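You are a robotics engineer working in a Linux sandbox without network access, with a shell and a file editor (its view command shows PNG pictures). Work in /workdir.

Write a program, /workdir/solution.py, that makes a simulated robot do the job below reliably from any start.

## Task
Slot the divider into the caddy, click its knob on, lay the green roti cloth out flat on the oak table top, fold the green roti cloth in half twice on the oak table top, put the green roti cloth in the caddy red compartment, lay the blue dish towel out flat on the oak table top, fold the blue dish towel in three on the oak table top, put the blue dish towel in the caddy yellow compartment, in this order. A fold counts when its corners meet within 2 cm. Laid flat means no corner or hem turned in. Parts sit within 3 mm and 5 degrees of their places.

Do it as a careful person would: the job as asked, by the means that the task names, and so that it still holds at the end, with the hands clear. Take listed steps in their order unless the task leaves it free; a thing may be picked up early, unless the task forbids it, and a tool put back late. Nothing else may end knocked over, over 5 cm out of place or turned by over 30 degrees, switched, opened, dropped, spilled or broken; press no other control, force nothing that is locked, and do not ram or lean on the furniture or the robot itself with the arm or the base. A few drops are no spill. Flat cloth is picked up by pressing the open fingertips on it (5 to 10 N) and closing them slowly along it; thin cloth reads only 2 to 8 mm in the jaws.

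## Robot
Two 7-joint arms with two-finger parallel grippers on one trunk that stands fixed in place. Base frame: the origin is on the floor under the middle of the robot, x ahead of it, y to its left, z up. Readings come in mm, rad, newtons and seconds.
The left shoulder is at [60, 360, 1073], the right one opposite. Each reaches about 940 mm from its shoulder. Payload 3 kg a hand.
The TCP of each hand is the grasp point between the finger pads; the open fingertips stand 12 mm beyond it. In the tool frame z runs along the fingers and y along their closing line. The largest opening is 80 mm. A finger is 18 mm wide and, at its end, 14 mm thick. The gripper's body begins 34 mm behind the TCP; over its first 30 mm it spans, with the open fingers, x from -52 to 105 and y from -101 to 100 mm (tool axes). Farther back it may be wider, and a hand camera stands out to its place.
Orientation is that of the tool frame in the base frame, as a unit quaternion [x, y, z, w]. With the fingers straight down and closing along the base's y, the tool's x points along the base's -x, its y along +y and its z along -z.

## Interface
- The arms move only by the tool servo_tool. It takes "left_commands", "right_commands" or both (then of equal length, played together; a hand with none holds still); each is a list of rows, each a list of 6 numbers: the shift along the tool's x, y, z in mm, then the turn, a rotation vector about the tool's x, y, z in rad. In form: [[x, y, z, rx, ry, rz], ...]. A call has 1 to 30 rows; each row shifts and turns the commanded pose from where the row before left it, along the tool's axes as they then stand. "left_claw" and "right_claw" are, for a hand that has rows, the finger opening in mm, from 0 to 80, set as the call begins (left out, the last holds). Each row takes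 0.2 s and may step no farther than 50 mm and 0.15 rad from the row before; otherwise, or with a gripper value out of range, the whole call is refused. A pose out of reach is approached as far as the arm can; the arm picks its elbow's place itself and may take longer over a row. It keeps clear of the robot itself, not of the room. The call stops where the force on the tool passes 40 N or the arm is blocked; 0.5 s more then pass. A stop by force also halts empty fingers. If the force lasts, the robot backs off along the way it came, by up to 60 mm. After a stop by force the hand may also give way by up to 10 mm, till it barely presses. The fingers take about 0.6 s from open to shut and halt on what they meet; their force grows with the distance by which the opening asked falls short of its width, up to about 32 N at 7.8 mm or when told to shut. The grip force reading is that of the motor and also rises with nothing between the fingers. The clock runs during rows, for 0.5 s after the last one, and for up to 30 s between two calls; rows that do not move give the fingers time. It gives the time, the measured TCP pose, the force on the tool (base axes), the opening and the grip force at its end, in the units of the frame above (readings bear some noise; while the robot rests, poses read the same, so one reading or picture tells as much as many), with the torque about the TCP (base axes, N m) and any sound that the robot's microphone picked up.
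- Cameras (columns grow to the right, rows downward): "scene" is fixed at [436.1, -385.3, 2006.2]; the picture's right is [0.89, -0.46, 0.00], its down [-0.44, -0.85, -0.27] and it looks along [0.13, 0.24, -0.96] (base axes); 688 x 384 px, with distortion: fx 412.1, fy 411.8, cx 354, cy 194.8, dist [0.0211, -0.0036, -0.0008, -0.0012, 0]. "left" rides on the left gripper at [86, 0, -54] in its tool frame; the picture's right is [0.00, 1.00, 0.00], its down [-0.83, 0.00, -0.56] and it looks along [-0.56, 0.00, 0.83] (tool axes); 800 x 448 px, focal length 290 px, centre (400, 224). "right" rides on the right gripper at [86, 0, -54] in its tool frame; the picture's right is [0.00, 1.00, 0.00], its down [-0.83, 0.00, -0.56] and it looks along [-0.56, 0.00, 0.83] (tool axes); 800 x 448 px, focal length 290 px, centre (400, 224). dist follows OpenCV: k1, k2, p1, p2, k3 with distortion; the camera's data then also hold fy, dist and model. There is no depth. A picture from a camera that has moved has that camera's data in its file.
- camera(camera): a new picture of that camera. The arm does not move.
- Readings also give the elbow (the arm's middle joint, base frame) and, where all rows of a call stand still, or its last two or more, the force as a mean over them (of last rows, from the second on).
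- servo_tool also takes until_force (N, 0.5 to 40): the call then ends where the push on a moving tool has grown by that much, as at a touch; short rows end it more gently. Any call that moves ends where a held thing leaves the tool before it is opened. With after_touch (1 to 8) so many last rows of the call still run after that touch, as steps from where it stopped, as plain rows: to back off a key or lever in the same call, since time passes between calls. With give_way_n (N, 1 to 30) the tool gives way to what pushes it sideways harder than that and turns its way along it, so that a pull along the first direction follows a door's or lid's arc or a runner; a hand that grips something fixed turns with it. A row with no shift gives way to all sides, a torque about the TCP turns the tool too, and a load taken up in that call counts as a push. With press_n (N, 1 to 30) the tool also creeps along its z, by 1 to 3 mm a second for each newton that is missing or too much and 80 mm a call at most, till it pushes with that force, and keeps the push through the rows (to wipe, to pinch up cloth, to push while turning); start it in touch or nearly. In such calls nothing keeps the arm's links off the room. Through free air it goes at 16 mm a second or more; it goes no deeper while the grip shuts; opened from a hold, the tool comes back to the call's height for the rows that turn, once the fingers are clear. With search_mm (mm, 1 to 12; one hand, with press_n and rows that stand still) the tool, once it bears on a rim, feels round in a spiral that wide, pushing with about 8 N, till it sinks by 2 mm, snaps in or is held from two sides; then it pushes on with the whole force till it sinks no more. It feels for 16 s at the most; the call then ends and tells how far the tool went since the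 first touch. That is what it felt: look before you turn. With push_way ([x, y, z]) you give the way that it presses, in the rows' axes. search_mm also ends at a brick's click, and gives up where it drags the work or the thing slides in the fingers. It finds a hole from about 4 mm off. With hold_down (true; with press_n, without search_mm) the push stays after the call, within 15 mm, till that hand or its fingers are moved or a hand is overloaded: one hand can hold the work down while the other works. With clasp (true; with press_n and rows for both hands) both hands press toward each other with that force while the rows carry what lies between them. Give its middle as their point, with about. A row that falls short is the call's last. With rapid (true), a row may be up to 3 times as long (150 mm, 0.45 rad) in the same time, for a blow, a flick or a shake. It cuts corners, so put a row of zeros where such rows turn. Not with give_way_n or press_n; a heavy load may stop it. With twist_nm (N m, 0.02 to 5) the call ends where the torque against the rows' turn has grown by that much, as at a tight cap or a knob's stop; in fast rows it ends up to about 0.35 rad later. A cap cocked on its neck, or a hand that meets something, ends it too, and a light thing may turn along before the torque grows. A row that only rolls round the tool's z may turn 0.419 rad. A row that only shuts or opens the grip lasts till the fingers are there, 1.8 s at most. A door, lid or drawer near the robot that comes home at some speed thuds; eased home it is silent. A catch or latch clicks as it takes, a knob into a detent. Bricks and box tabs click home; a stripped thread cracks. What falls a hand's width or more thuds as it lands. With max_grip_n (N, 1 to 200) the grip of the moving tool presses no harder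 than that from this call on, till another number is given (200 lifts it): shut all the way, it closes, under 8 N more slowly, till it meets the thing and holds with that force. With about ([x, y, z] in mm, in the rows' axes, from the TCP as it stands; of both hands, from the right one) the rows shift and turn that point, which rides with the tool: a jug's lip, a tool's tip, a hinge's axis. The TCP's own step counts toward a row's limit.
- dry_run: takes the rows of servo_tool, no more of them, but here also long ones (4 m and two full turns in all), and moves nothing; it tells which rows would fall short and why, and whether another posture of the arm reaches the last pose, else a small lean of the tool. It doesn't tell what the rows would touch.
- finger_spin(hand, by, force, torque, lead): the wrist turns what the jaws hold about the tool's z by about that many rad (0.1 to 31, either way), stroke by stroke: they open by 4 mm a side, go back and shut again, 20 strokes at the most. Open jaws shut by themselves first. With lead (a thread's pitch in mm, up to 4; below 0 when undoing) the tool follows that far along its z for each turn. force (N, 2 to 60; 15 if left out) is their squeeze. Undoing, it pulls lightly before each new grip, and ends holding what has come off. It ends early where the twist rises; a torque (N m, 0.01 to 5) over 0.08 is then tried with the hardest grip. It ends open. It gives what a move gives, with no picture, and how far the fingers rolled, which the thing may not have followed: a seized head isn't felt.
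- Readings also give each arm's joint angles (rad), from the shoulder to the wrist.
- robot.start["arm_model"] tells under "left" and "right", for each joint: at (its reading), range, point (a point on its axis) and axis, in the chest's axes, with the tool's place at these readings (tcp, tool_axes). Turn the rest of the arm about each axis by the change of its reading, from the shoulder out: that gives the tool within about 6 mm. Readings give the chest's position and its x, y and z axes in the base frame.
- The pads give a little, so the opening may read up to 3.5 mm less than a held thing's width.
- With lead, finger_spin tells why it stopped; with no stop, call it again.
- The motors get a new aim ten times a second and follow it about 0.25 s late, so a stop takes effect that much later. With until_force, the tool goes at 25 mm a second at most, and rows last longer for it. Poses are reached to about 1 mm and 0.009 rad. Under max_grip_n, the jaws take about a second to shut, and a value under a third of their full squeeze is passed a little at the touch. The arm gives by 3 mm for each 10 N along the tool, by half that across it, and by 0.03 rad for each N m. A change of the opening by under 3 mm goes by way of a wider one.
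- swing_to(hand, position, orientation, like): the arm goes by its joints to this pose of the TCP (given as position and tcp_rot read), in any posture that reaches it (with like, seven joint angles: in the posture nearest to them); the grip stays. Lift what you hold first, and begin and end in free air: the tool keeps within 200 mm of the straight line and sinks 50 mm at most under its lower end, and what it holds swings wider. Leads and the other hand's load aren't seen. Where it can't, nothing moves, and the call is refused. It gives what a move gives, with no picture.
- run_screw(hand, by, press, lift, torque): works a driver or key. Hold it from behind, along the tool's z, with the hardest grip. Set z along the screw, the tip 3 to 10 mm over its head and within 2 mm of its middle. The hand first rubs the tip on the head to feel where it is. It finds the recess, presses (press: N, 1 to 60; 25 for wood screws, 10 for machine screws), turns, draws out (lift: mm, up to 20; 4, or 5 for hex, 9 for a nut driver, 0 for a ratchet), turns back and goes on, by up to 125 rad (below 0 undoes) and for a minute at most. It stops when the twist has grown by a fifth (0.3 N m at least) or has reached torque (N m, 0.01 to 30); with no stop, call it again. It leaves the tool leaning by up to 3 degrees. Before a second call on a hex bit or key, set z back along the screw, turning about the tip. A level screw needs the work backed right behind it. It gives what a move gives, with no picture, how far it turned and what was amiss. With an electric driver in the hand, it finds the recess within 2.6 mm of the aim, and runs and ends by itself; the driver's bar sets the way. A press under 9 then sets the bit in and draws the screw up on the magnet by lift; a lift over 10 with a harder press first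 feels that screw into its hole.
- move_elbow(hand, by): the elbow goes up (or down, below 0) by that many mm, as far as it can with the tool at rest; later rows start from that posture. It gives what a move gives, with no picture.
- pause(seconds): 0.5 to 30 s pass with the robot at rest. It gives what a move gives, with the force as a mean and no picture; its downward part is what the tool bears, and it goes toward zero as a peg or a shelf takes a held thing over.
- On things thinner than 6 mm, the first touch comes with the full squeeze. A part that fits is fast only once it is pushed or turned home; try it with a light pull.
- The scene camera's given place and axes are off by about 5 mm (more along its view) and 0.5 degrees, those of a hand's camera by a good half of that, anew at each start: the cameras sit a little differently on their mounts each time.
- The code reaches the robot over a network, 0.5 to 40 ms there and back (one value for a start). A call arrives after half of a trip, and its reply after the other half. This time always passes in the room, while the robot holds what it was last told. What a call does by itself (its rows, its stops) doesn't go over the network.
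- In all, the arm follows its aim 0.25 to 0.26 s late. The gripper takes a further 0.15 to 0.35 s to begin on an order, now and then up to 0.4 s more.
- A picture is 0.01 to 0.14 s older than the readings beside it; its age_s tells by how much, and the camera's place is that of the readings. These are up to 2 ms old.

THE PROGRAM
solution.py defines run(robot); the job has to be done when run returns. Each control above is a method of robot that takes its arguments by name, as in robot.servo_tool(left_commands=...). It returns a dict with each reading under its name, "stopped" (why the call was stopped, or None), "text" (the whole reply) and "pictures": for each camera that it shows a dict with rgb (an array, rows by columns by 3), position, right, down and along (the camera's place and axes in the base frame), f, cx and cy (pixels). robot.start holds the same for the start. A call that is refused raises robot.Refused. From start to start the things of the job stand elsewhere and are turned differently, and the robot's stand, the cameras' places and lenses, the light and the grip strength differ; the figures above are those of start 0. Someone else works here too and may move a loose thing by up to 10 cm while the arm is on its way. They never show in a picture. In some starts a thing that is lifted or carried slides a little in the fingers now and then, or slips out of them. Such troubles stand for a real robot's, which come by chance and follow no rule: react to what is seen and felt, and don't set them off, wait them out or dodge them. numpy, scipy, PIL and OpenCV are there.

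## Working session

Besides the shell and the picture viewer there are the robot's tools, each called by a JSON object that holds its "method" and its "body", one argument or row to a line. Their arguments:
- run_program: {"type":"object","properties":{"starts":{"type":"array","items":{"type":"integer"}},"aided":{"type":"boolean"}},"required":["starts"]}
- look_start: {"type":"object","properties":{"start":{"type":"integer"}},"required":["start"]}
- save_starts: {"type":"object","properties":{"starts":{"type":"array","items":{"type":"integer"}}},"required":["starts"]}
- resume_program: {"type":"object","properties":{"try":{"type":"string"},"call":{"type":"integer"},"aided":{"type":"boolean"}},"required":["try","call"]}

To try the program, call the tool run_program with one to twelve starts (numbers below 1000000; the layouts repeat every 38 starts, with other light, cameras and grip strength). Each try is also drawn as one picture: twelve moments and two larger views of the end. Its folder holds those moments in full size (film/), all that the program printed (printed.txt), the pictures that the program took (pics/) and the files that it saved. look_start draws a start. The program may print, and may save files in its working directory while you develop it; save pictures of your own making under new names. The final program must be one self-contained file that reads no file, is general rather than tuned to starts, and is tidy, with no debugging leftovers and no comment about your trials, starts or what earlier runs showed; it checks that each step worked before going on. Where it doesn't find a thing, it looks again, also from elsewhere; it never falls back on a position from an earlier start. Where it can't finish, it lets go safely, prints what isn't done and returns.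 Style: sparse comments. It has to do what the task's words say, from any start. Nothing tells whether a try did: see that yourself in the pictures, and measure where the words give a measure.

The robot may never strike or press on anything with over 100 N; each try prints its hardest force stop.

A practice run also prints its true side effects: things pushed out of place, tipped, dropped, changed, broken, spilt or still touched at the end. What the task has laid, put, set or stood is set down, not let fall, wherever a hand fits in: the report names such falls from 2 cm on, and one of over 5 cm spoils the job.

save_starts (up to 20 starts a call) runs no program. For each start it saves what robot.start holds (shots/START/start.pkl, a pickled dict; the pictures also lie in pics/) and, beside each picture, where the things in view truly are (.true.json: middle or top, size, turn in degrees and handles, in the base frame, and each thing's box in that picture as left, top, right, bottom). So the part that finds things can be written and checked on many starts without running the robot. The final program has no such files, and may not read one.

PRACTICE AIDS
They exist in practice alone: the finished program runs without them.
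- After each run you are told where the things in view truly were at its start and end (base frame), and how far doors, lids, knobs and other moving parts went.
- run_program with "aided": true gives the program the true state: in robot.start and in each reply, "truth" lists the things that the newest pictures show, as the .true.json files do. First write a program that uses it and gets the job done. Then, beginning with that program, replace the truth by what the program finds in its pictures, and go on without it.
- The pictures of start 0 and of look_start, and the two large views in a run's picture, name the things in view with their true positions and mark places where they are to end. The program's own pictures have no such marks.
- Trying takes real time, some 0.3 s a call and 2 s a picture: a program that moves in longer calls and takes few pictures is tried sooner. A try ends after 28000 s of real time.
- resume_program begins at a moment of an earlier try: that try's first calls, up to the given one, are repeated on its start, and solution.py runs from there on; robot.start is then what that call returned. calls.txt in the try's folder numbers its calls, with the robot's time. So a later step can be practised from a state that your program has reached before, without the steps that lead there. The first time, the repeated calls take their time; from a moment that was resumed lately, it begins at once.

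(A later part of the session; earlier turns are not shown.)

```bash
cd /workdir && cat dev/p3_cloth.py
```

```text
SIZE = {'green': (292.0, 292.0), 'blue': (257.0, 383.0)}
PARK = {'left': (vec(500, 440, 980), tool(-0.9)), 'right': (vec(480, -420, 960), tool(0.9))}
INNER, OUTER = 385.0, 785.0


class Frame:
    """A place on the table for a cloth: u runs away from the robot, v to the left."""

    def __init__(self, centre, angle):
        self.centre, self.u = np.array(centre, float), way(angle)
        self.v = perp(self.u)

    def point(self, along, across):
        return self.centre + along * self.u + across * self.v


class Linen:
    def __init__(self, arms, table, z):
        self.arms, self.table, self.z = arms, np.array(table, float), z
        self.edge = self.table[0] - 340
        self.border = self.table[1] - 10
        self.trail = vec(0, 0)
        self.last = {}

    def over(self, xy, height):
        return at(xy, self.z + TIP + height)

    def rise(self):
        a = self.arms
        return {h: (at(p, max(self.z + 125, p[2])), R) for h, (p, R) in a.aim.items()}

    def recover(self):
        """Set down whatever is held, and bring both arms back to their plain posture."""
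        a = self.arms
        held = [h for h in HANDS if 0.6 < a.width(h) < 15]
        if held:
            drop = min(a.aim[h][0][2] for h in held) - self.z - 90
            a.play(a.route([a.shifted(held, -UP * max(drop, 0))], 30))
        a.hold(HANDS, 2, claw=80)
        a.play(a.route([self.rise()]))
        for h in HANDS:
            a.untwist(h, *PARK[h])

    def survey(self, colour, height=430):
        a = self.arms
        xy = self.last[colour]
        for _ in range(3):
            R = tool(0, -0.35)
            p = at(xy, self.z + height) - R @ CAMERA_AT
            while a.spare('left', p, R) < 10:
                p[:2] += 10 * unit(vec(560, 300) - p[:2])
            a.move(self.rise(), {'left': (p, R), 'right': PARK['right']}, claw=80)
            view = a.look('left')
            s = Sheet(view, colour, self.table + vec(-338, -135), self.table + vec(338, 545), self.z)
            s.dump = (view.__dict__, colour, self.table)  #dbg
            if s.area and s.whole:
                break
            xy = s.middle if s.area else self.table + vec(-100, 250)
        if not s.area:
            raise Trouble('the %s cloth is not in sight' % colour)
        self.last[colour] = s.middle
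        return s

    def pinch(self, grips, opening=44):
        a = self.arms
        over = lambda height: {h: (self.over(p, height), R) for h, (p, R) in grips.items()}
        a.move(over(110), over(40), over(15), over(6), claw=opening)
        for _ in range(2):
            a.hold(grips, 2, press_n=6)
            say(a, 'press')  #dbg
            if a.hold(grips, 5, claw=0, press_n=6):
                break
        say(a, 'pinch')  #dbg
        print([a.width(h) for h in grips], end=' ')  #dbg
        if all(0.6 < a.width(h) < 14 for h in grips):
            return True
        a.hold(grips, 2, claw=opening)
        return False

    def clears_caddy(self, p, R):
        body = [self.over(p, 0) + R @ vec(x, y, -34) for x in (-52, 105) for y in (-100, 100)]
        return all(q[2] > self.z + 56 or q[1] > self.table[1] - 128 or q[0] > self.table[0] + 60 for q in body)

    def usable(self, h, p, R):
        a = self.arms
        q = self.over(p, 0)
        return a.spare(h, q, R) > 2 and a.radius(h, q) > 340 and abs(a.roll(h, q, R)) < 2.75 and p[0] > self.edge + 8 and self.clears_caddy(p, R)

    def grip(self, h, p, yaw):
        """A pose for a pinch at p, leaning about the closing line if reach or the caddy call for it."""
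        for lean in (0, -0.15, 0.15, -0.3, -0.45):
            if self.usable(h, p, tool(yaw, lean)):
                return p, tool(yaw, lean)

    def pair(self, points, ways):
        """Share two grips out between the hands; each camera looks along its way."""
        for hands in (HANDS, HANDS[::-1]):
            grips = {h: self.grip(h, p, heading(d)) for h, p, d in zip(hands, points, ways)}
            if all(grips.values()):
                gap = grips['left'][0] - grips['right'][0]
                if gap[1] > -30 and norm(gap) > 122 + 75 * abs(unit(gap)[0]) ** 2:
                    return grips

    def options(self, s, fresh):
        n, (short, long) = len(s.rim), SIZE[s.colour]
        edge = lambda k: s.rim[k % n] + 14 * s.inward[k % n]
        for k0, m in s.hems:
            i, j = (k0 + 17) % n, (k0 + m - 17) % n
            grips = self.pair([edge(i), edge(j)], [s.along[(i + 5) % n], -s.along[j - 5]])
            if grips:
                body = perp(unit(s.rim[j] - s.rim[i]))
                score = 300 + min(m, 300) + 150 * (s.square_at(k0) + s.square_at(k0 + m)) - 90 * body @ self.trail
                yield score, grips, body, short if m > short + 20 else long, 'hem'
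        for c in s.corners:
            for d in s.corners:
                u, gap = unit(d.point - c.point), norm(d.point - c.point)
                if c.square * d.square > 0.07 and c.ways[1] @ u > 0.8 and d.ways[0] @ u < -0.8 and any(-60 < gap - side < 12 for side in (short, long)):
                    grips = self.pair([edge(c.k + 17), edge(d.k - 17)], [c.ways[1], d.ways[0]])
                    if grips:
                        yield 330 + 500 * math.sqrt(c.square * d.square) - 90 * perp(u) @ self.trail, grips, perp(u), short if gap > short + 20 else long, 'pair'
        if fresh:
            return
        for k0, m in s.hems:
            for end, d in ((k0, 1), (k0 + m, -1)):
                k = (end + d * min(m - 14, 110)) % n
                for c in s.corners:
                    p, q = edge(k), c.point + 22 * c.inward
                    reach = norm(c.point - s.rim[end % n])
                    grips = norm(q - p) > 200 and self.pair([p, q], [s.along[k] * np.sign(s.along[k] @ (q - p)), c.inward])
                    if grips:
                        body = perp(unit(q - p)) * np.sign(perp(q - p) @ s.inward[k])
                        yield 170 * s.square_at(end) + 100 * c.square + min(m, 124) + 0.5 * reach, grips, body, 0.45 * (short + long), 'skew'

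    def place(self, length, width):
        """Where a cloth of this size lies best within reach of both hands."""
        def room(f):
            gaps = [f.point(-length / 2, -width / 2)[0] - self.edge - 5]
            for h in HANDS:
                for end in (-1, 1):
                    r = self.arms.radius(h, f.point(end * (length / 2 - 10), SIDE[h] * (width / 2 - 18)))
                    gaps += [r - INNER, OUTER - r]
            return min(gaps + [25]) - 20 * abs(heading(f.u) + 0.1) - abs(f.centre[0] - 590) / 50
        return max((Frame((x, self.border + (width * math.cos(t) + length * math.sin(t)) / 2), -t)
                    for x in range(500, 720, 10) for t in np.arange(0, 0.6, 0.05)), key=room)

    def abreast(self, f, along, span, height):
        return {h: self.arms.stretched(h, self.over(f.point(along, SIDE[h] * span / 2), height), heading(-SIDE[h] * f.v), 0.3) for h in HANDS}

    def within(self, f, along, span, height):
        a = self.arms
        while any(a.spare(h, p, R) < 5 or a.radius(h, p) < INNER - 25 - height / 5 for h, (p, R) in self.abreast(f, along, span, height).items()) and abs(along) > 5:
            along -= 5 * np.sign(along)
        return along

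    def spread(self, grips, body, length):
        """Lift by two grips, pull taut and lay down dragging, the same side up."""
        a = self.arms
        gap = grips['left'][0] - grips['right'][0]
        span, hang = norm(gap) - 10, length - 30
        ahead = -1 if perp(gap) @ body < 0 else 1
        f = self.place(length, max(span + 50, 257))
        top = hang + 45
        middle = self.within(f, -ahead * 60, span + 150, top)
        a.move(a.shifted(HANDS, UP * 100), self.abreast(f, middle, span, top), step=40)
        a.feel(self.abreast(f, middle, span + 150, top), 2.5)
        was, span = span, norm(a.pose('left')[0] - a.pose('right')[0]) - 5
        print('%+d' % ahead, round(was), round(span), end=' ')  #dbg
        f = self.place(length, max(span + 40, 257))
        end = self.within(f, ahead * (length / 2 - 32), span, 0)
        start = self.within(f, end - ahead * (hang + 100), span, top)
        log('frame', f.centre, heading(f.u) * 57.3, start, end)  #dbg
        shake = [self.abreast(f, start + ahead * d, span, top) for d in (0, 45, 0, 45, 0, 0, 0)]
        a.move(*shake)
        slope = min(abs(end - start), hang + 50)
        a.move(self.abreast(f, start, span, hang + 10), self.abreast(f, start + ahead * slope, span, 20), self.abreast(f, end, span, 12), step=36)
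        say(a, 'laid')  #dbg
        a.hold(HANDS, 2, claw=56)
        self.trail = -ahead * f.u
        return f.centre

    def trawl(self, s, start, end):
        """Lift by one corner and lay down dragging, that corner first."""
        a = self.arms
        ahead = heading(end - start)
        tips = s.corners + [Corner(s, k) for k in range(0, len(s.rim), 30) if s.bend[k] > 0.2]
        for c in sorted(tips, key=lambda c: -c.square - norm(c.point - s.middle) / 150 - (c in s.corners)):
            yaw = heading(-c.inward)
            spots = ((c.point, yaw), (start, ahead), (end, ahead))
            flips = sorted((0, math.pi), key=lambda flip: max(abs(a.roll('left', at(q, 0), tool(y + flip))) for q, y in spots))
            grip = self.grip('left', c.point + 22 * c.inward, yaw + flips[0])
            if grip:
                break
        else:
            raise Trouble('the %s cloth is out of reach' % s.colour)
        draw(s, 'one', [grip[0]])  #dbg
        print('one', end=' ')  #dbg
        if not self.pinch({'left': grip}, 42):
            return False
        hang = math.hypot(*SIZE[s.colour]) - 40
        pose = lambda xy, height: {'left': a.stretched('left', self.over(xy, height), ahead + flips[0], 0.35 if height < 100 else 0.6)}
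        a.move(pose((2 * grip[0] + s.middle) / 3, 200), pose(start, hang + 40), step=40)
        a.hold(['left'], 2)
        a.move(pose(start, hang), pose(end + 30 * unit(start - end), 22), pose(end, 10), step=40)
        say(a, 'laid')  #dbg
        a.hold(['left'], 2, claw=50)
        self.trail = vec(0, 0)
        self.last[s.colour] = (start + end) / 2
        return True

    def trawl_across(self, s):
        x = max(self.edge + 130, 470)
        return self.trawl(s, vec(x, self.table[1] - 70), vec(x, self.table[1] + (320 if s.colour == 'green' else 380)))

    def is_flat(self, s):
        b = s.box()
        sides = sorted([norm(b[1] - b[0]), norm(b[2] - b[1])])
        print('|', s.area // 1000, np.int32(sides), end=' ')  #dbg
        log('survey', s.colour, s.area, np.array(sides), s.hems, [(int(c.k), round(c.square, 2)) for c in s.corners])  #dbg
        return s.area > 0.93 * sides[0] * sides[1] and s.area > 0.955 * np.prod(SIZE[s.colour])

    def flatten(self, colour, tries, fresh):
        for k in range(tries + 1):
            try:
                s = self.survey(colour)
                flat = self.is_flat(s)
                b = s.box()
                if flat and norm(b[1] - b[0]) > norm(b[2] - b[1]) - 30 or k == tries:
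                    draw(s, 'end')  #dbg
                    return s
                options = sorted(self.options(s, fresh and k == 0), key=lambda o: -o[0] - 500 * (flat and o[3] > 300))
                options = [o for o in options if o[0] > 650 or k or not fresh]
                over = lambda grips, height: {h: (self.over(p, height), R) for h, (p, R) in grips.items()}
                best = next((o for o in options[:5] if self.arms.can(over(o[1], 110), over(o[1], 0))), None)
                if best is None:
                    self.trawl_across(s)
                    continue
                _, grips, body, length, kind = best
                print(kind, end=' ')  #dbg
                draw(s, kind, [p for p, R in grips.values()])  #dbg
                if self.pinch(grips, 40):
                    self.last[colour] = self.spread(grips, body, length)
            except Trouble as e:
                print('TROUBLE', e, end=' ')  #dbg
                self.recover()
        return s

    def flip(self, hem, goal, inset=18.0, splay=0.0):
        """Carry the hem between two corners over to the two goal points."""
        a = self.arms
        u, v = unit(goal[0] + goal[1] - hem[0] - hem[1]), unit(hem[1] - hem[0])
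        ways = [v, -v]
        points = [p + 9 * u + inset * d for p, d in zip(hem, ways)]
        ends = [p - 45 * u + inset * d for p, d in zip(goal, ways)]
        order = (0, 1) if points[0][1] > points[1][1] else (1, 0)
        grips = {h: (points[i], tool(heading(ways[i]), splay)) for h, i in zip(HANDS, order)}
        if not self.pinch(grips, 36):
            return False
        snap(a, 'left', 'Fpinch')  #dbg
        reach = norm(goal[0] + goal[1] - hem[0] - hem[1]) / 2
        def stop(t):
            out = {}
            for h, i in zip(HANDS, order):
                p = self.over(points[i] + (ends[i] - points[i]) * (1 - math.cos(t)) / 2, 25 * t / math.pi + 0.3 * reach * abs(math.sin(t)) ** 0.8)
                out[h] = (p, grips[h][1]) if a.spare(h, p, grips[h][1]) > 5 else a.stretched(h, p, heading(ways[i]))
            return out
        a.move(*[stop(t) for t in np.linspace(0, math.pi, 15)[1:]])
        snap(a, 'left', 'Flaid')  #dbg
        a.hold(HANDS, 3, claw=60)
        snap(a, 'left', 'Fopen')  #dbg
        return True
```

```bash
cd /workdir && cat dev/x8.py dev/x_id.py dev/mock.py dev/seq.py dev/mos.py
```

```text
def measure(L, colour, tag):
    s = L.survey(colour, height=330)
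    b = s.box()
    print(tag, s.area // 1000, np.int32([norm(b[1] - b[0]), norm(b[2] - b[1])]), end=' ')
    draw(s, tag)
    return s, b


def edge_pinch(L, h, p, inward, opening, inset, tilt, flip=None):
    a = L.arms
    q = p + inset * inward
    yaws = sorted((heading(perp(inward)), heading(-perp(inward))), key=lambda y: abs(a.roll(h, at(q, 0), tool(y))))
    yaw = yaws[0] if flip is None else flip
    ok = L.pinch({h: (q, tool(yaw, tilt, heading(inward)))}, opening)
    snap(a, h, 'Epinch')
    return ok, yaw


def stow_one(L, p, inward, length, goal, opening=50, inset=18):
    """right hand carries the packet by one edge and lays it along x"""
    a = L.arms
    a.move(L.rise(), {'left': PARK['left'], 'right': PARK['right']})
    ok, yaw = edge_pinch(L, 'right', p, inward, opening, inset, 0.06)
    if not ok:
        return
    # the camera must end on the -y side: yaw = +90 deg
    spin = math.pi / 2 - yaw
    ahead = -way(heading(inward) + spin)
    R = tool(math.pi / 2)
    hang = length - 35
    end = goal + ahead * (length / 2 - 32)
    start = goal - ahead * (length / 2 - 5)
    a.move({'right': (L.over(p + inward * length * 0.5, hang * 0.7), a.aim['right'][1])}, {'right': (L.over(p + inward * length * 0.6, hang + 110), tool(yaw))}, step=25)
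    snap(a, 'right', 'Thang')
    a.move({'right': (L.over(start, hang + 110), R)}, step=35)
    a.hold(['right'], 3)
    snap(a, 'right', 'Tover')
    a.move({'right': (L.over(start, hang + 12), R)}, {'right': (L.over(end, 22), R)}, step=22)
    snap(a, 'right', 'Tlaid')
    a.hold(['right'], 3, claw=56)
    a.move(a.shifted(['right'], UP * 60))
    R = tool(0, -0.45)
    a.move({'right': (at(goal, 1000) - R @ CAMERA_AT, R)}, claw=80)
    snap(a, 'right', 'Tdone')


def carry_two(L, hem, body, length, stops):
    a = L.arms
    v = unit(hem[1] - hem[0])
    pts, ways = [hem[0] + 20 * v + 16 * body, hem[1] - 20 * v + 16 * body], [v, -v]
    order = (0, 1) if pts[0][1] > pts[1][1] else (1, 0)
    grips = {h: (pts[i], tool(heading(ways[i]), 0.05, heading(body))) for h, i in zip(HANDS, order)}
    if not L.pinch(grips, 46):
        return False
    snap(a, 'left', 'Epinch')
    span = norm(pts[0] - pts[1])
    mid, ang = (pts[0] + pts[1]) / 2, heading(grips['left'][0] - grips['right'][0])
    def pose(c, ang, z):
        return {h: a.stretched(h, L.over(c + SIDE[h] * span / 2 * way(ang), z), ang + (math.pi if h == 'left' else 0)) for h in HANDS}
    now = (mid, ang, 0)
    path = []
    for goal in stops(mid, ang):
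        n = max(1, int(abs(goal[1] - now[1]) / 0.13) + 1)
        path += [pose(*[x + (y - x) * t for x, y in zip(now, goal)]) for t in np.arange(1, n + 1) / n]
        now = goal
    a.move(*path, step=28)
    snap(a, 'left', 'Tlaid')
    a.hold(HANDS, 3, claw=56)
    return True


def green_test(L, s, variant, caddy):
    a = L.arms
    nr, fr, fl, nl = s.box()
    if not L.flip([fr, fl], [nr, nl]):
        return
    s, (nr, fr, fl, nl) = measure(L, 'green', 'half')
    u, v = unit(fr + fl - nr - nl), unit(nl + fl - nr - fr)
    D = norm(nl + fl - nr - fr) / 2
    if variant == 'end':
        p = (nl + fl) / 2
        ok, yaw = edge_pinch(L, 'left', p, -v, 40, 11, 0.04)
        if not ok:
            return
        R = a.aim['left'][1]
        q0, q1 = p - 11 * v, (nr + fr) / 2 + 52 * v
        a.move(*[{'left': (L.over(q0 + (q1 - q0) * (1 - math.cos(t)) / 2, 28 * t / math.pi + 0.3 * D * abs(math.sin(t)) ** 0.8), R)} for t in np.linspace(0, math.pi, 15)[1:]])
        snap(a, 'left', 'Flaid')
        a.hold(['left'], 3, claw=60)
        snap(a, 'left', 'Fopen')
    elif variant == 'crease':
        c = (nr + fr + fl + nl) / 4 + 15 * u
        R = tool(heading(u))
        if not L.pinch({'left': (c, R)}, 64):
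            return
        snap(a, 'left', 'Epinch')
        a.move({'left': (L.over(c, D / 2), R)}, step=25)
        snap(a, 'left', 'Fhang')
        a.move({'left': (L.over(c - 40 * v, D / 2 - 30), R)}, {'left': (L.over(c + (D / 2 - 70) * v, 20), R)}, {'left': (L.over(c + (D / 2 - 40) * v, 14), R)}, step=22)
        snap(a, 'left', 'Flaid')
        a.hold(['left'], 3, claw=64)
        snap(a, 'left', 'Fopen')
    else:
        goal = vec(575, L.border + 25)
        if not carry_two(L, [fr, fl], -u, 146, lambda c, ang: [(c - 60 * u, ang, 90), (c - 80 * u, ang, 135), (goal + vec(0, 150), 0.05, 135), (goal + vec(0, 140), 0.05, 112), (goal, 0.05, 14)]):
            return
        L.last['green'] = goal + vec(0, 50)
        s, (nr, fr, fl, nl) = measure(L, 'green', 'turned')
        for inset, splay in ((16, 0.0), (16, 0.12), (12, 0.2), (10, 0.28)):
            v = unit(nl - nr)
            if a.can({'left': (L.over(fl - inset * v, 100), tool(heading(-v), splay)), 'right': (L.over(fr + inset * v, 100), tool(heading(v), splay))}):
                break
        print('splay', inset, splay, end=' ')
        if not L.flip([fr, fl], [nr, nl], inset, splay):
            return
    s, (nr, fr, fl, nl) = measure(L, 'green', 'quarter')
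    p, inward = {'end': ((nl + fl) / 2, unit(nr - nl)), 'crease': ((nl + fl) / 2, unit(nr - nl)), 'two': ((fr + fl) / 2, unit(nr - fr))}[variant]
    stow_one(L, p, inward, 146, caddy + vec(0, -89))


def blue_test(L, s, variant, caddy):
    a = L.arms
    nr, fr, fl, nl = s.box()
    if not L.flip([fr, fl], [nr + (fr - nr) / 3, nl + (fl - nl) / 3]):
        return
    s, (nr, fr, fl, nl) = measure(L, 'blue', 'third')
    if not L.flip([nr, nl], [fr, fl]):
        return
    s, (nr, fr, fl, nl) = measure(L, 'blue', 'thirds')
    u = unit(fr + fl - nr - nl)
    goal = caddy + vec(0, 98)
    if variant == 'end':
        stow_one(L, (nr + fr) / 2, unit(nl - nr), 257, goal, 56, 21)
    else:
        carry_two(L, [fr, fl], -u, 130, lambda c, ang: [(c - 55 * u, ang, 75), (c - 75 * u, ang, 190), (goal + vec(0, 150), 2.2, 190), (goal + vec(0, -55), math.pi, 190), (goal + vec(0, -55), math.pi, 108), (goal + vec(0, 32), math.pi, 22)])
        a.move(a.shifted(HANDS, UP * 80), {'left': (vec(450, 100, 900), a.aim['left'][1])}, {'left': PARK['left']})
        R = tool(0, -0.45)
        a.move({'right': (at(goal, 1000) - R @ CAMERA_AT, R)}, claw=80)
        snap(a, 'right', 'Tdone')


def run(robot):
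    t0 = time.time()
    a = Arms(robot)
    T = {t['name']: t for t in robot.start['truth']}
    tc = np.array(T['oak table top']['top'][:2])
    caddy = tc + vec(-150, -328)
    L = Linen(a, tc, 730.0)
    L.last = {'green': tc + vec(-190, 370), 'blue': tc + vec(80, 280)}
    sid = start_id(robot)
    plan = {0: ('green', 'end'), 2: ('green', 'crease'), 3: ('green', 'two'), 4: ('green', 'end'), 5: ('green', 'crease'), 8: ('green', 'two'), 30: ('green', 'two'),
            15: ('blue', 'end'), 20: ('blue', 'two'), 21: ('blue', 'end'), 22: ('blue', 'two'), 36: ('blue', 'end')}
    colour, variant = plan[sid]
    try:
        if colour == 'green':
            L.trawl_across(L.survey('green'))
            L.trawl(L.survey('blue'), vec(430, tc[1] + 460), vec(830, tc[1] + 460))
        else:
            s = L.survey('green')
            L.pinch({'left': (s.middle, tool(0))}, 70)
            a.move(a.shifted(['left'], UP * 250), {'left': (vec(800, tc[1] + 490, 1000), tool(0))}, {'left': (vec(830, tc[1] + 500, 800), tool(0))})
            a.hold(['left'], 2, claw=80)
    except Trouble as e:
        print('TROUBLE', e)
        L.recover()
    s = L.flatten(colour, 7, colour == 'blue')
    if s.area > 0.9 * np.prod(SIZE[colour]):
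        try:
            (green_test if colour == 'green' else blue_test)(L, s, variant, caddy)
        except Trouble as e:
            print('TROUBLE', e)
    print('real', round(time.time() - t0))

_L = [[632, 234, 447, -739], [479, 260, 546, -227], [661, 210, 606, -345], [568, 182, 643, -244], [474, 237, 655, -244], [602, 311, 600, -262], [525, 254, 522, -256], [501, 351, 641, -168], [526, 280, 485, -203], [524, 336, 526, -116], [592, 278, 389, -621], [502, 198, 339, -674], [580, 278, 387, -623], [502, 211, 474, -262], [539, 314, 388, -622], [440, 282, 668, -172], [570, 238, 594, -223], [622, 308, 649, -188], [483, 367, 566, -134], [617, 233, 614, -296], [502, 232, 366, -647], [559, 191, 610, -287], [648, 251, 575, -196], [653, 241, 504, -180], [502, 311, 577, -207], [479, 344, 584, -160], [606, 243, 512, -191], [489, 232, 515, -252], [592, 238, 340, -672], [599, 322, 571, -213], [628, 247, 477, -218], [479, 275, 628, -260], [598, 202, 341, -672], [520, 392, 606, -133], [507, 355, 405, -599], [525, 289, 541, -158], [533, 218, 364, -650], [472, 211, 636, -270]]


def start_id(robot):
    s = robot.start
    return int(np.argmin(np.abs(np.array(_L) - (s["left_position"][:2] + s["right_position"][:2])).sum(1)))

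import sys, os, pickle, json, glob, numpy as np, importlib.util
from scipy.spatial.transform import Rotation as Rot
class Refused(Exception): pass
class Mock:
    Refused = Refused
    def __init__(s, sid, views):
        s.start = pickle.load(open(f'/workdir/shots/{sid}/start.pkl','rb'))
        T={}
        for c in ['scene','left','right']:
            for t in json.load(open(f'/workdir/shots/{sid}/pics/000_{c}.true.json'))['things']: T.setdefault(t['name'],t)
        s.start['truth']=list(T.values())
        s.r={k:v for k,v in s.start.items() if k not in('pictures','truth')}
        s.r['stopped']=None; s.r['text']=''
        s.views=views; s.k=0
    def servo_tool(s, **kw):
        n=0
        for h in('left','right'):
            rows=kw.get(h+'_commands')
            if not rows: continue
            assert 1<=len(rows)<=30 and n in (0,len(rows)); n=len(rows)
            p=np.array(s.r[h+'_position']); R=Rot.from_quat(s.r[h+'_tcp_rot'])
            k=3 if kw.get('rapid') else 1
            for r in rows:
                assert np.linalg.norm(r[:3])<=50*k and np.linalg.norm(r[3:])<=0.15*k, r
                p=p+R.apply(r[:3]); R=R*Rot.from_rotvec(r[3:])
            s.r[h+'_position']=p.tolist(); s.r[h+'_tcp_rot']=R.as_quat().tolist()
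            if h+'_claw' in kw: s.r[h+'_width']=max(1.3,kw[h+'_claw'])
        s.r['clock']+=0.2*n+0.5
        return dict(s.r)
    def dry_run(s, **kw):
        assert all(len(v)<=30 for v in kw.values())
        return {'text':''}
    def swing_to(s, hand, position, orientation, like):
        s.r[hand+'_position']=position; s.r[hand+'_tcp_rot']=orientation
        return dict(s.r)
    def camera(s, camera):
        import inspect
        names=[f.function for f in inspect.stack()[:4]]
        if 'survey' in names: s.k+=1
        d=pickle.load(open(s.views[(s.k-1)%len(s.views)],'rb'))[0]
        p,A=d['told']
        return {'pictures':{camera:dict(rgb=d['rgb'],position=p,right=A[:,0],down=A[:,1],along=A[:,2],f=d['f'],cx=400,cy=224)}}
if __name__=='__main__':
    os.makedirs('/tmp/mock',exist_ok=True); os.chdir('/tmp/mock')
    spec=importlib.util.spec_from_file_location('sol','/workdir/solution.py'); m=importlib.util.module_from_spec(spec); spec.loader.exec_module(m)
    for a in sys.argv[1:]:
        sid=int(a.split('start')[1])
        r=Mock(sid,sorted(glob.glob(f'/workdir/runs/{a}/v*.pkl')))
        print('==',a); m.run(r); print('clock',r.r['clock'])
import sys, glob, cv2, numpy as np
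# seq.py out scale rundirs... : one row of survey drawings per run
out, sc = sys.argv[1], float(sys.argv[2]); rows=[]; MAXC=int(1900//(680*sc))
for d in sys.argv[3:]:
    ims=[]
    for f in sorted(glob.glob(d+'/s[0-9]*.png')):
        im=cv2.imread(f)[130:]
        im=cv2.resize(im,None,fx=sc,fy=sc,interpolation=cv2.INTER_AREA)
        cv2.putText(im,d.split('start')[-1]+' '+f.split('/')[-1][1:-4],(3,12),0,0.45,(0,255,255),1); ims.append(im)
    for k in range(0,len(ims),MAXC): rows.append(np.hstack(ims[k:k+MAXC]))
W=max(r.shape[1] for r in rows)
cv2.imwrite(out,np.vstack([cv2.copyMakeBorder(r,0,2,0,W-r.shape[1],0) for r in rows]))
import sys, cv2, numpy as np
# usage: mos.py out cols scale files...
out, cols, sc = sys.argv[1], int(sys.argv[2]), float(sys.argv[3])
ims=[]
for f in sys.argv[4:]:
    crop=None
    if '@' in f: f,c=f.split('@'); crop=list(map(int,c.split(',')))
    import glob; f=sorted(glob.glob(f))[0]
    im=cv2.imread(f)
    if crop: im=im[crop[1]:crop[3],crop[0]:crop[2]]
    im=cv2.resize(im,None,fx=sc,fy=sc,interpolation=cv2.INTER_AREA if sc<1 else cv2.INTER_CUBIC)
    cv2.putText(im,f.split('/')[-1][:-4],(3,12),0,0.4,(0,255,255),1)
    ims.append(im)
H=max(i.shape[0] for i in ims);W=max(i.shape[1] for i in ims)
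ims=[cv2.copyMakeBorder(i,0,H-i.shape[0],0,W-i.shape[1],0) for i in ims]
while len(ims)%cols: ims.append(ims[0]*0)
cv2.imwrite(out,np.vstack([np.hstack(ims[k:k+cols]) for k in range(0,len(ims),cols)]))
```

```bash
cd /workdir && for s in 0 30 15 2 3 4 5 8 20 21 22 36; do echo "== $s"; cat runs/011_start$s/printed.txt | head -c 900; echo; done; ls runs/011_start0 runs/011_start30; python dev/seq.py view/a.png 0.34 runs/011_start{0,30,15,2,3,4}
```

```text
== 0
one [2.5] one [3.6] | 37 [167 341] hem [1.8, 2.1] +1 173 189 | 67 [281 285] hem [2.6, 2.3] -1 181 195 | 74 [290 292] hem [1.8, 2.1] +1 246 256 | 81 [282 300] [1.9, 1.8] half 39 [135 305] [3.4] quarter 22 [151 157] [10.8] real 825

== 30
one [4.9] one [4.6] | 32 [167 367] skew [1.8, 2.4] +1 251 310 | 31 [130 384] pair [10.3, 2.1] -1 211 247 | 30 [153 330] skew [2.3, 11.7] +1 190 227 | 79 [289 294] hem [2.2, 2.1] -1 224 236 | 80 [280 300] hem [2.3, 2.5] +1 221 232 | 83 [290 297] [2.1, 2.0] half 39 [144 304] [10.9, 1.9] turned 40 [287 148] splay 16 0.0 [1.6, 1.6] quarter 23 [164 162] [2.6] real 1129

== 15
[6.6] | 27 [143 297] one [3.1] | 45 [198 392] hem [2.5, 2.6] +1 172 184 | 91 [259 377] hem [2.2, 2.9] -1 134 141 | 73 [246 381] skew [9.9, 2.7] +1 275 375 | 60 [245 385] hem [2.3, 2.2] -1 313 326 | 97 [257 398] hem [1.9, 2.0] +1 336 352 | 97 [258 391] hem [2.4, 2.1] -1 341 356 | 98 [259 393] [1.9, 1.9] third 63 [166 398] [0.4, 1.8] real 866

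== 2
one [1.9] one [3.8] | 37 [168 364] hem [3.8, 2.8] +1 129 141 | 32 [162 331] hem [2.6, 4.0] +1 140 150 | 32 [158 344] hem [3.9, 2.8] +1 149 157 | 33 [162 345] hem [2.7, 9.6] +1 113 122 | 40 [230 263] hem [1.9, 1.5] -1 134 142 | 69 [259 293] hem [2.0, 2.3] +1 202 213 | 81 [288 295] hem [0.1, 1.7] | 82 [291 300] [0.3, 1.9] real 1032

== 3
one [4.5] one [3.8] | 31 [187 237] skew [2.3, 3.5] -1 205 298 | 39 [205 304] pair [1.6, 2.0] +1 223 251 | 84 [295 298] [0.2, 1.4] real 609

== 4
one [8.3] one [2.5] | 35 [212 298] skew [2.0, 2.4] +1 242 264 | 65 [257 294] hem [3.0, 2.0] -1 243 258 | 83 [291 298] [0.1, 0.2] real 463

== 5
one [3.9] one [2.6] | 30 [151 305] skew [0.0, 2.5] | 30 [150 311] skew [2.5, 2.3] -1 233 255 | 45 [201 306] hem [2.1, 1.2] +1 238 255 | 83 [293 296] [1.5, 0.2] real 581

== 8
one [2.8] one [2.4] | 36 [171 351] skew [0.0, 3.3] | 36 [174 348] skew [1.0, 4.0] +1 229 267 | 74 [290 297] hem [2.0, 2.0] -1 251 263 | 84 [291 301] [1.5, 0.1] real 582

== 20
[3.4] | 24 [142 292] one [4.2] | 38 [193 315] skew [1.9, 3.2] +1 277 325 | 56 [218 364] hem [0.0, 2.6] | 58 [228 369] hem [2.4, 2.2] -1 330 347 | 94 [252 392] hem [1.9, 2.5] +1 330 346 | 89 [236 390] hem [2.2, 2.6] -1 338 350 | 86 [224 394] hem [2.7, 2.5] +1 336 346 | 89 [237 390] [0.1, 1.8] real 727

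== 21
[3.5] | 24 [138 266] one [3.0] | 49 [155 467] hem [2.2, 2.5] +1 197 213 | 71 [256 297] hem [2.9, 2.4] -1 215 227 | 74 [268 329] hem [2.4, 2.6] +1 214 219 | 77 [259 317] hem [1.8, 2.5] -1 225 237 | 77 [281 364] hem [2.3, 2.5] TROUBLE a pose was out of reach | 75 [270 329] hem [2.4, 2.7] TROUBLE a pose was out of reach | 65 [261 263] real 743

== 22
[4.4] | 24 [171 231] one [2.3] | 67 [258 390] hem [2.4, 1.7] -1 243 251 | 95 [261 392] hem [0.0, 2.6] | 97 [259 395] hem [2.1, 1.3] -1 213 216 | 94 [261 380] [0.0, 2.0] real 534

== 36
[4.2] | 22 [140 251] one [3.8] | 38 [150 416] skew [0.0, 2.9] | 38 [150 412] skew [2.0, 3.3] -1 354 426 | 31 [127 460] skew [2.7, 2.4] +1 377 421 | 29 [125 437] skew [2.1, 2.7] +1 342 387 | 54 [222 460] hem [2.3, 1.9] -1 210 231 | 91 [259 382] pair [2.4, 2.4] -1 308 331 | 96 [256 389] [0.0, 1.4] real 810

runs/011_start0:
c007_Fpinch.png
c008_Flaid.png
c009_Fopen.png
c011_Epinch.png
c012_Flaid.png
c013_Fopen.png
c015_Epinch.png
c016_Thang.png
c017_Tover.png
c018_Tlaid.png
c019_Tdone.png
calls.txt
film
film.png
log.txt
pics
printed.txt
s001_one.png
s002_one.png
s003_hem.png
s004_hem.png
s005_hem.png
s006_end.png
s010_half.png
s014_quarter.png
solution.py
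v001.pkl
v002.pkl
v003.pkl
v004.pkl
v005.pkl
v006.pkl
v010.pkl
v014.pkl

runs/011_start30:
c009_Fpinch.png
c010_Flaid.png
c011_Fopen.png
c013_Epinch.png
c014_Tlaid.png
c016_Fpinch.png
c017_Flaid.png
c018_Fopen.png
c020_Epinch.png
c021_Thang.png
c022_Tover.png
c023_Tlaid.png
c024_Tdone.png
calls.txt
film
film.png
log.txt
pics
printed.txt
s001_one.png
s002_one.png
s003_skew.png
s004_pair.png
s005_skew.png
s006_hem.png
s007_hem.png
s008_end.png
s012_half.png
s015_turned.png
s019_quarter.png
solution.py
v001.pkl
v002.pkl
v003.pkl
v004.pkl
v005.pkl
v006.pkl
v007.pkl
v008.pkl
v012.pkl
v015.pkl
v019.pkl
```

View /workdir/view/a.png

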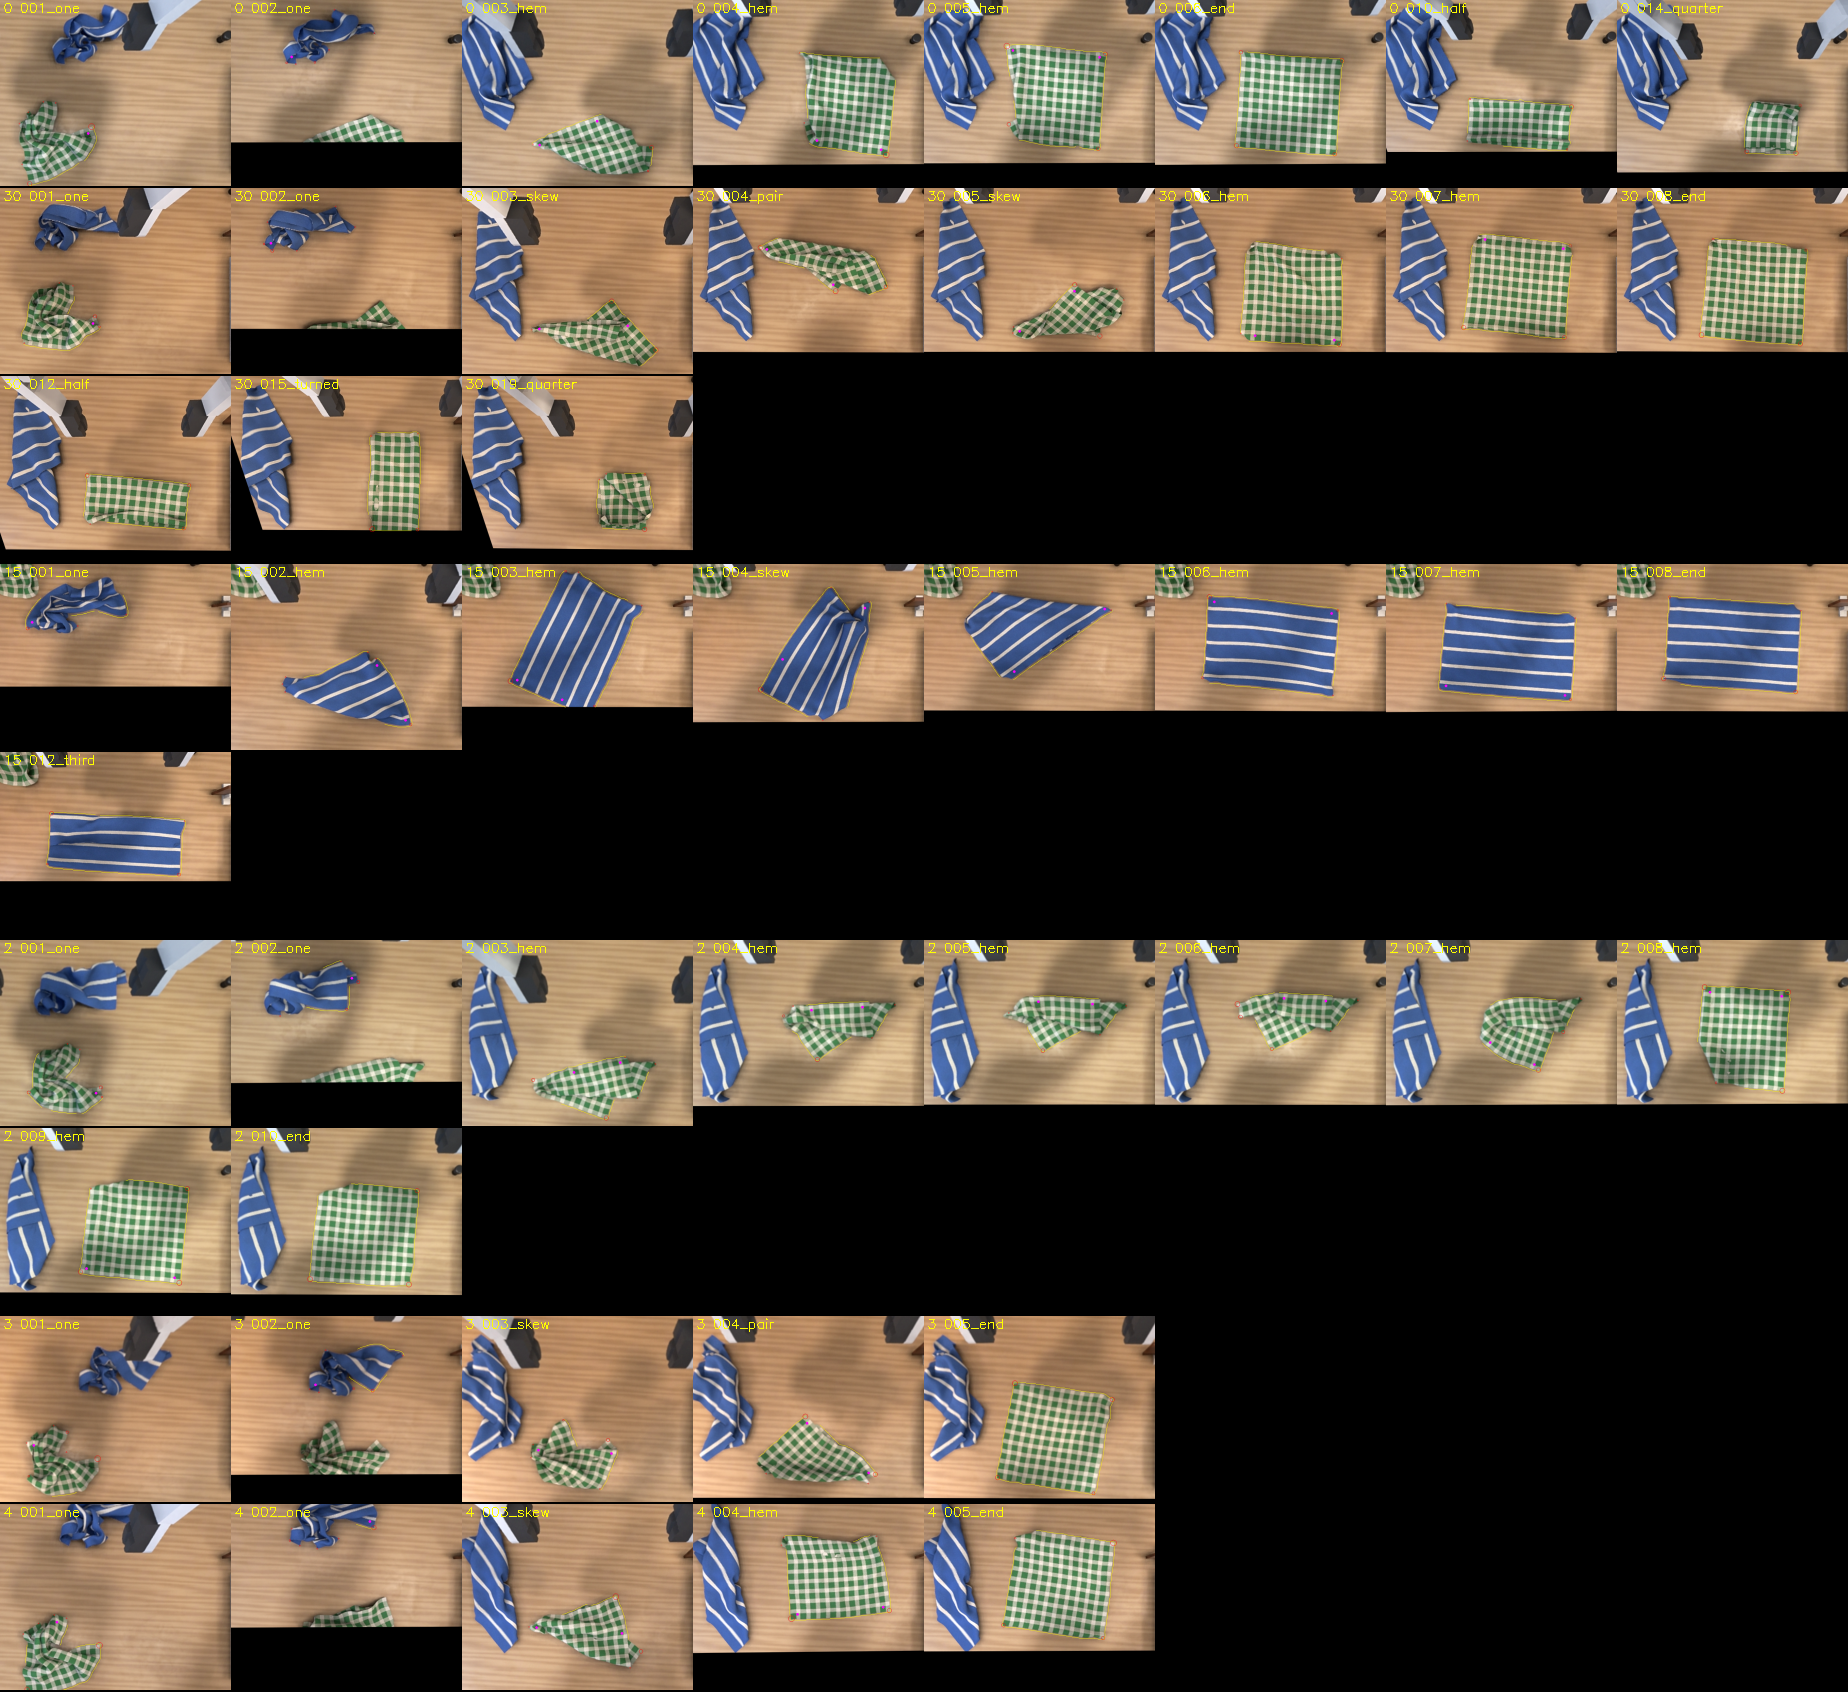

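```bash
cd /workdir && R=runs/011_start0; python dev/mos.py view/a.png 3 0.78 $R/c007* $R/c008* $R/c009* $R/c011* $R/c012* $R/c013* $R/c015* $R/c016* $R/c017* $R/c018* $R/c019*; python dev/mos.py view/b.png 4 1.2 $R/s006*@150,250,560,680 $R/s010*@180,250,590,680 $R/s014*@180,250,590,680 runs/011_start30/s008*@180,250,590,680 runs/011_start30/s012*@200,250,610,680 runs/011_start30/s015*@200,250,610,680 runs/011_start30/s019*@200,250,610,680 runs/011_start15/s012*@140,250,550,680
```

```text
(no output)
```

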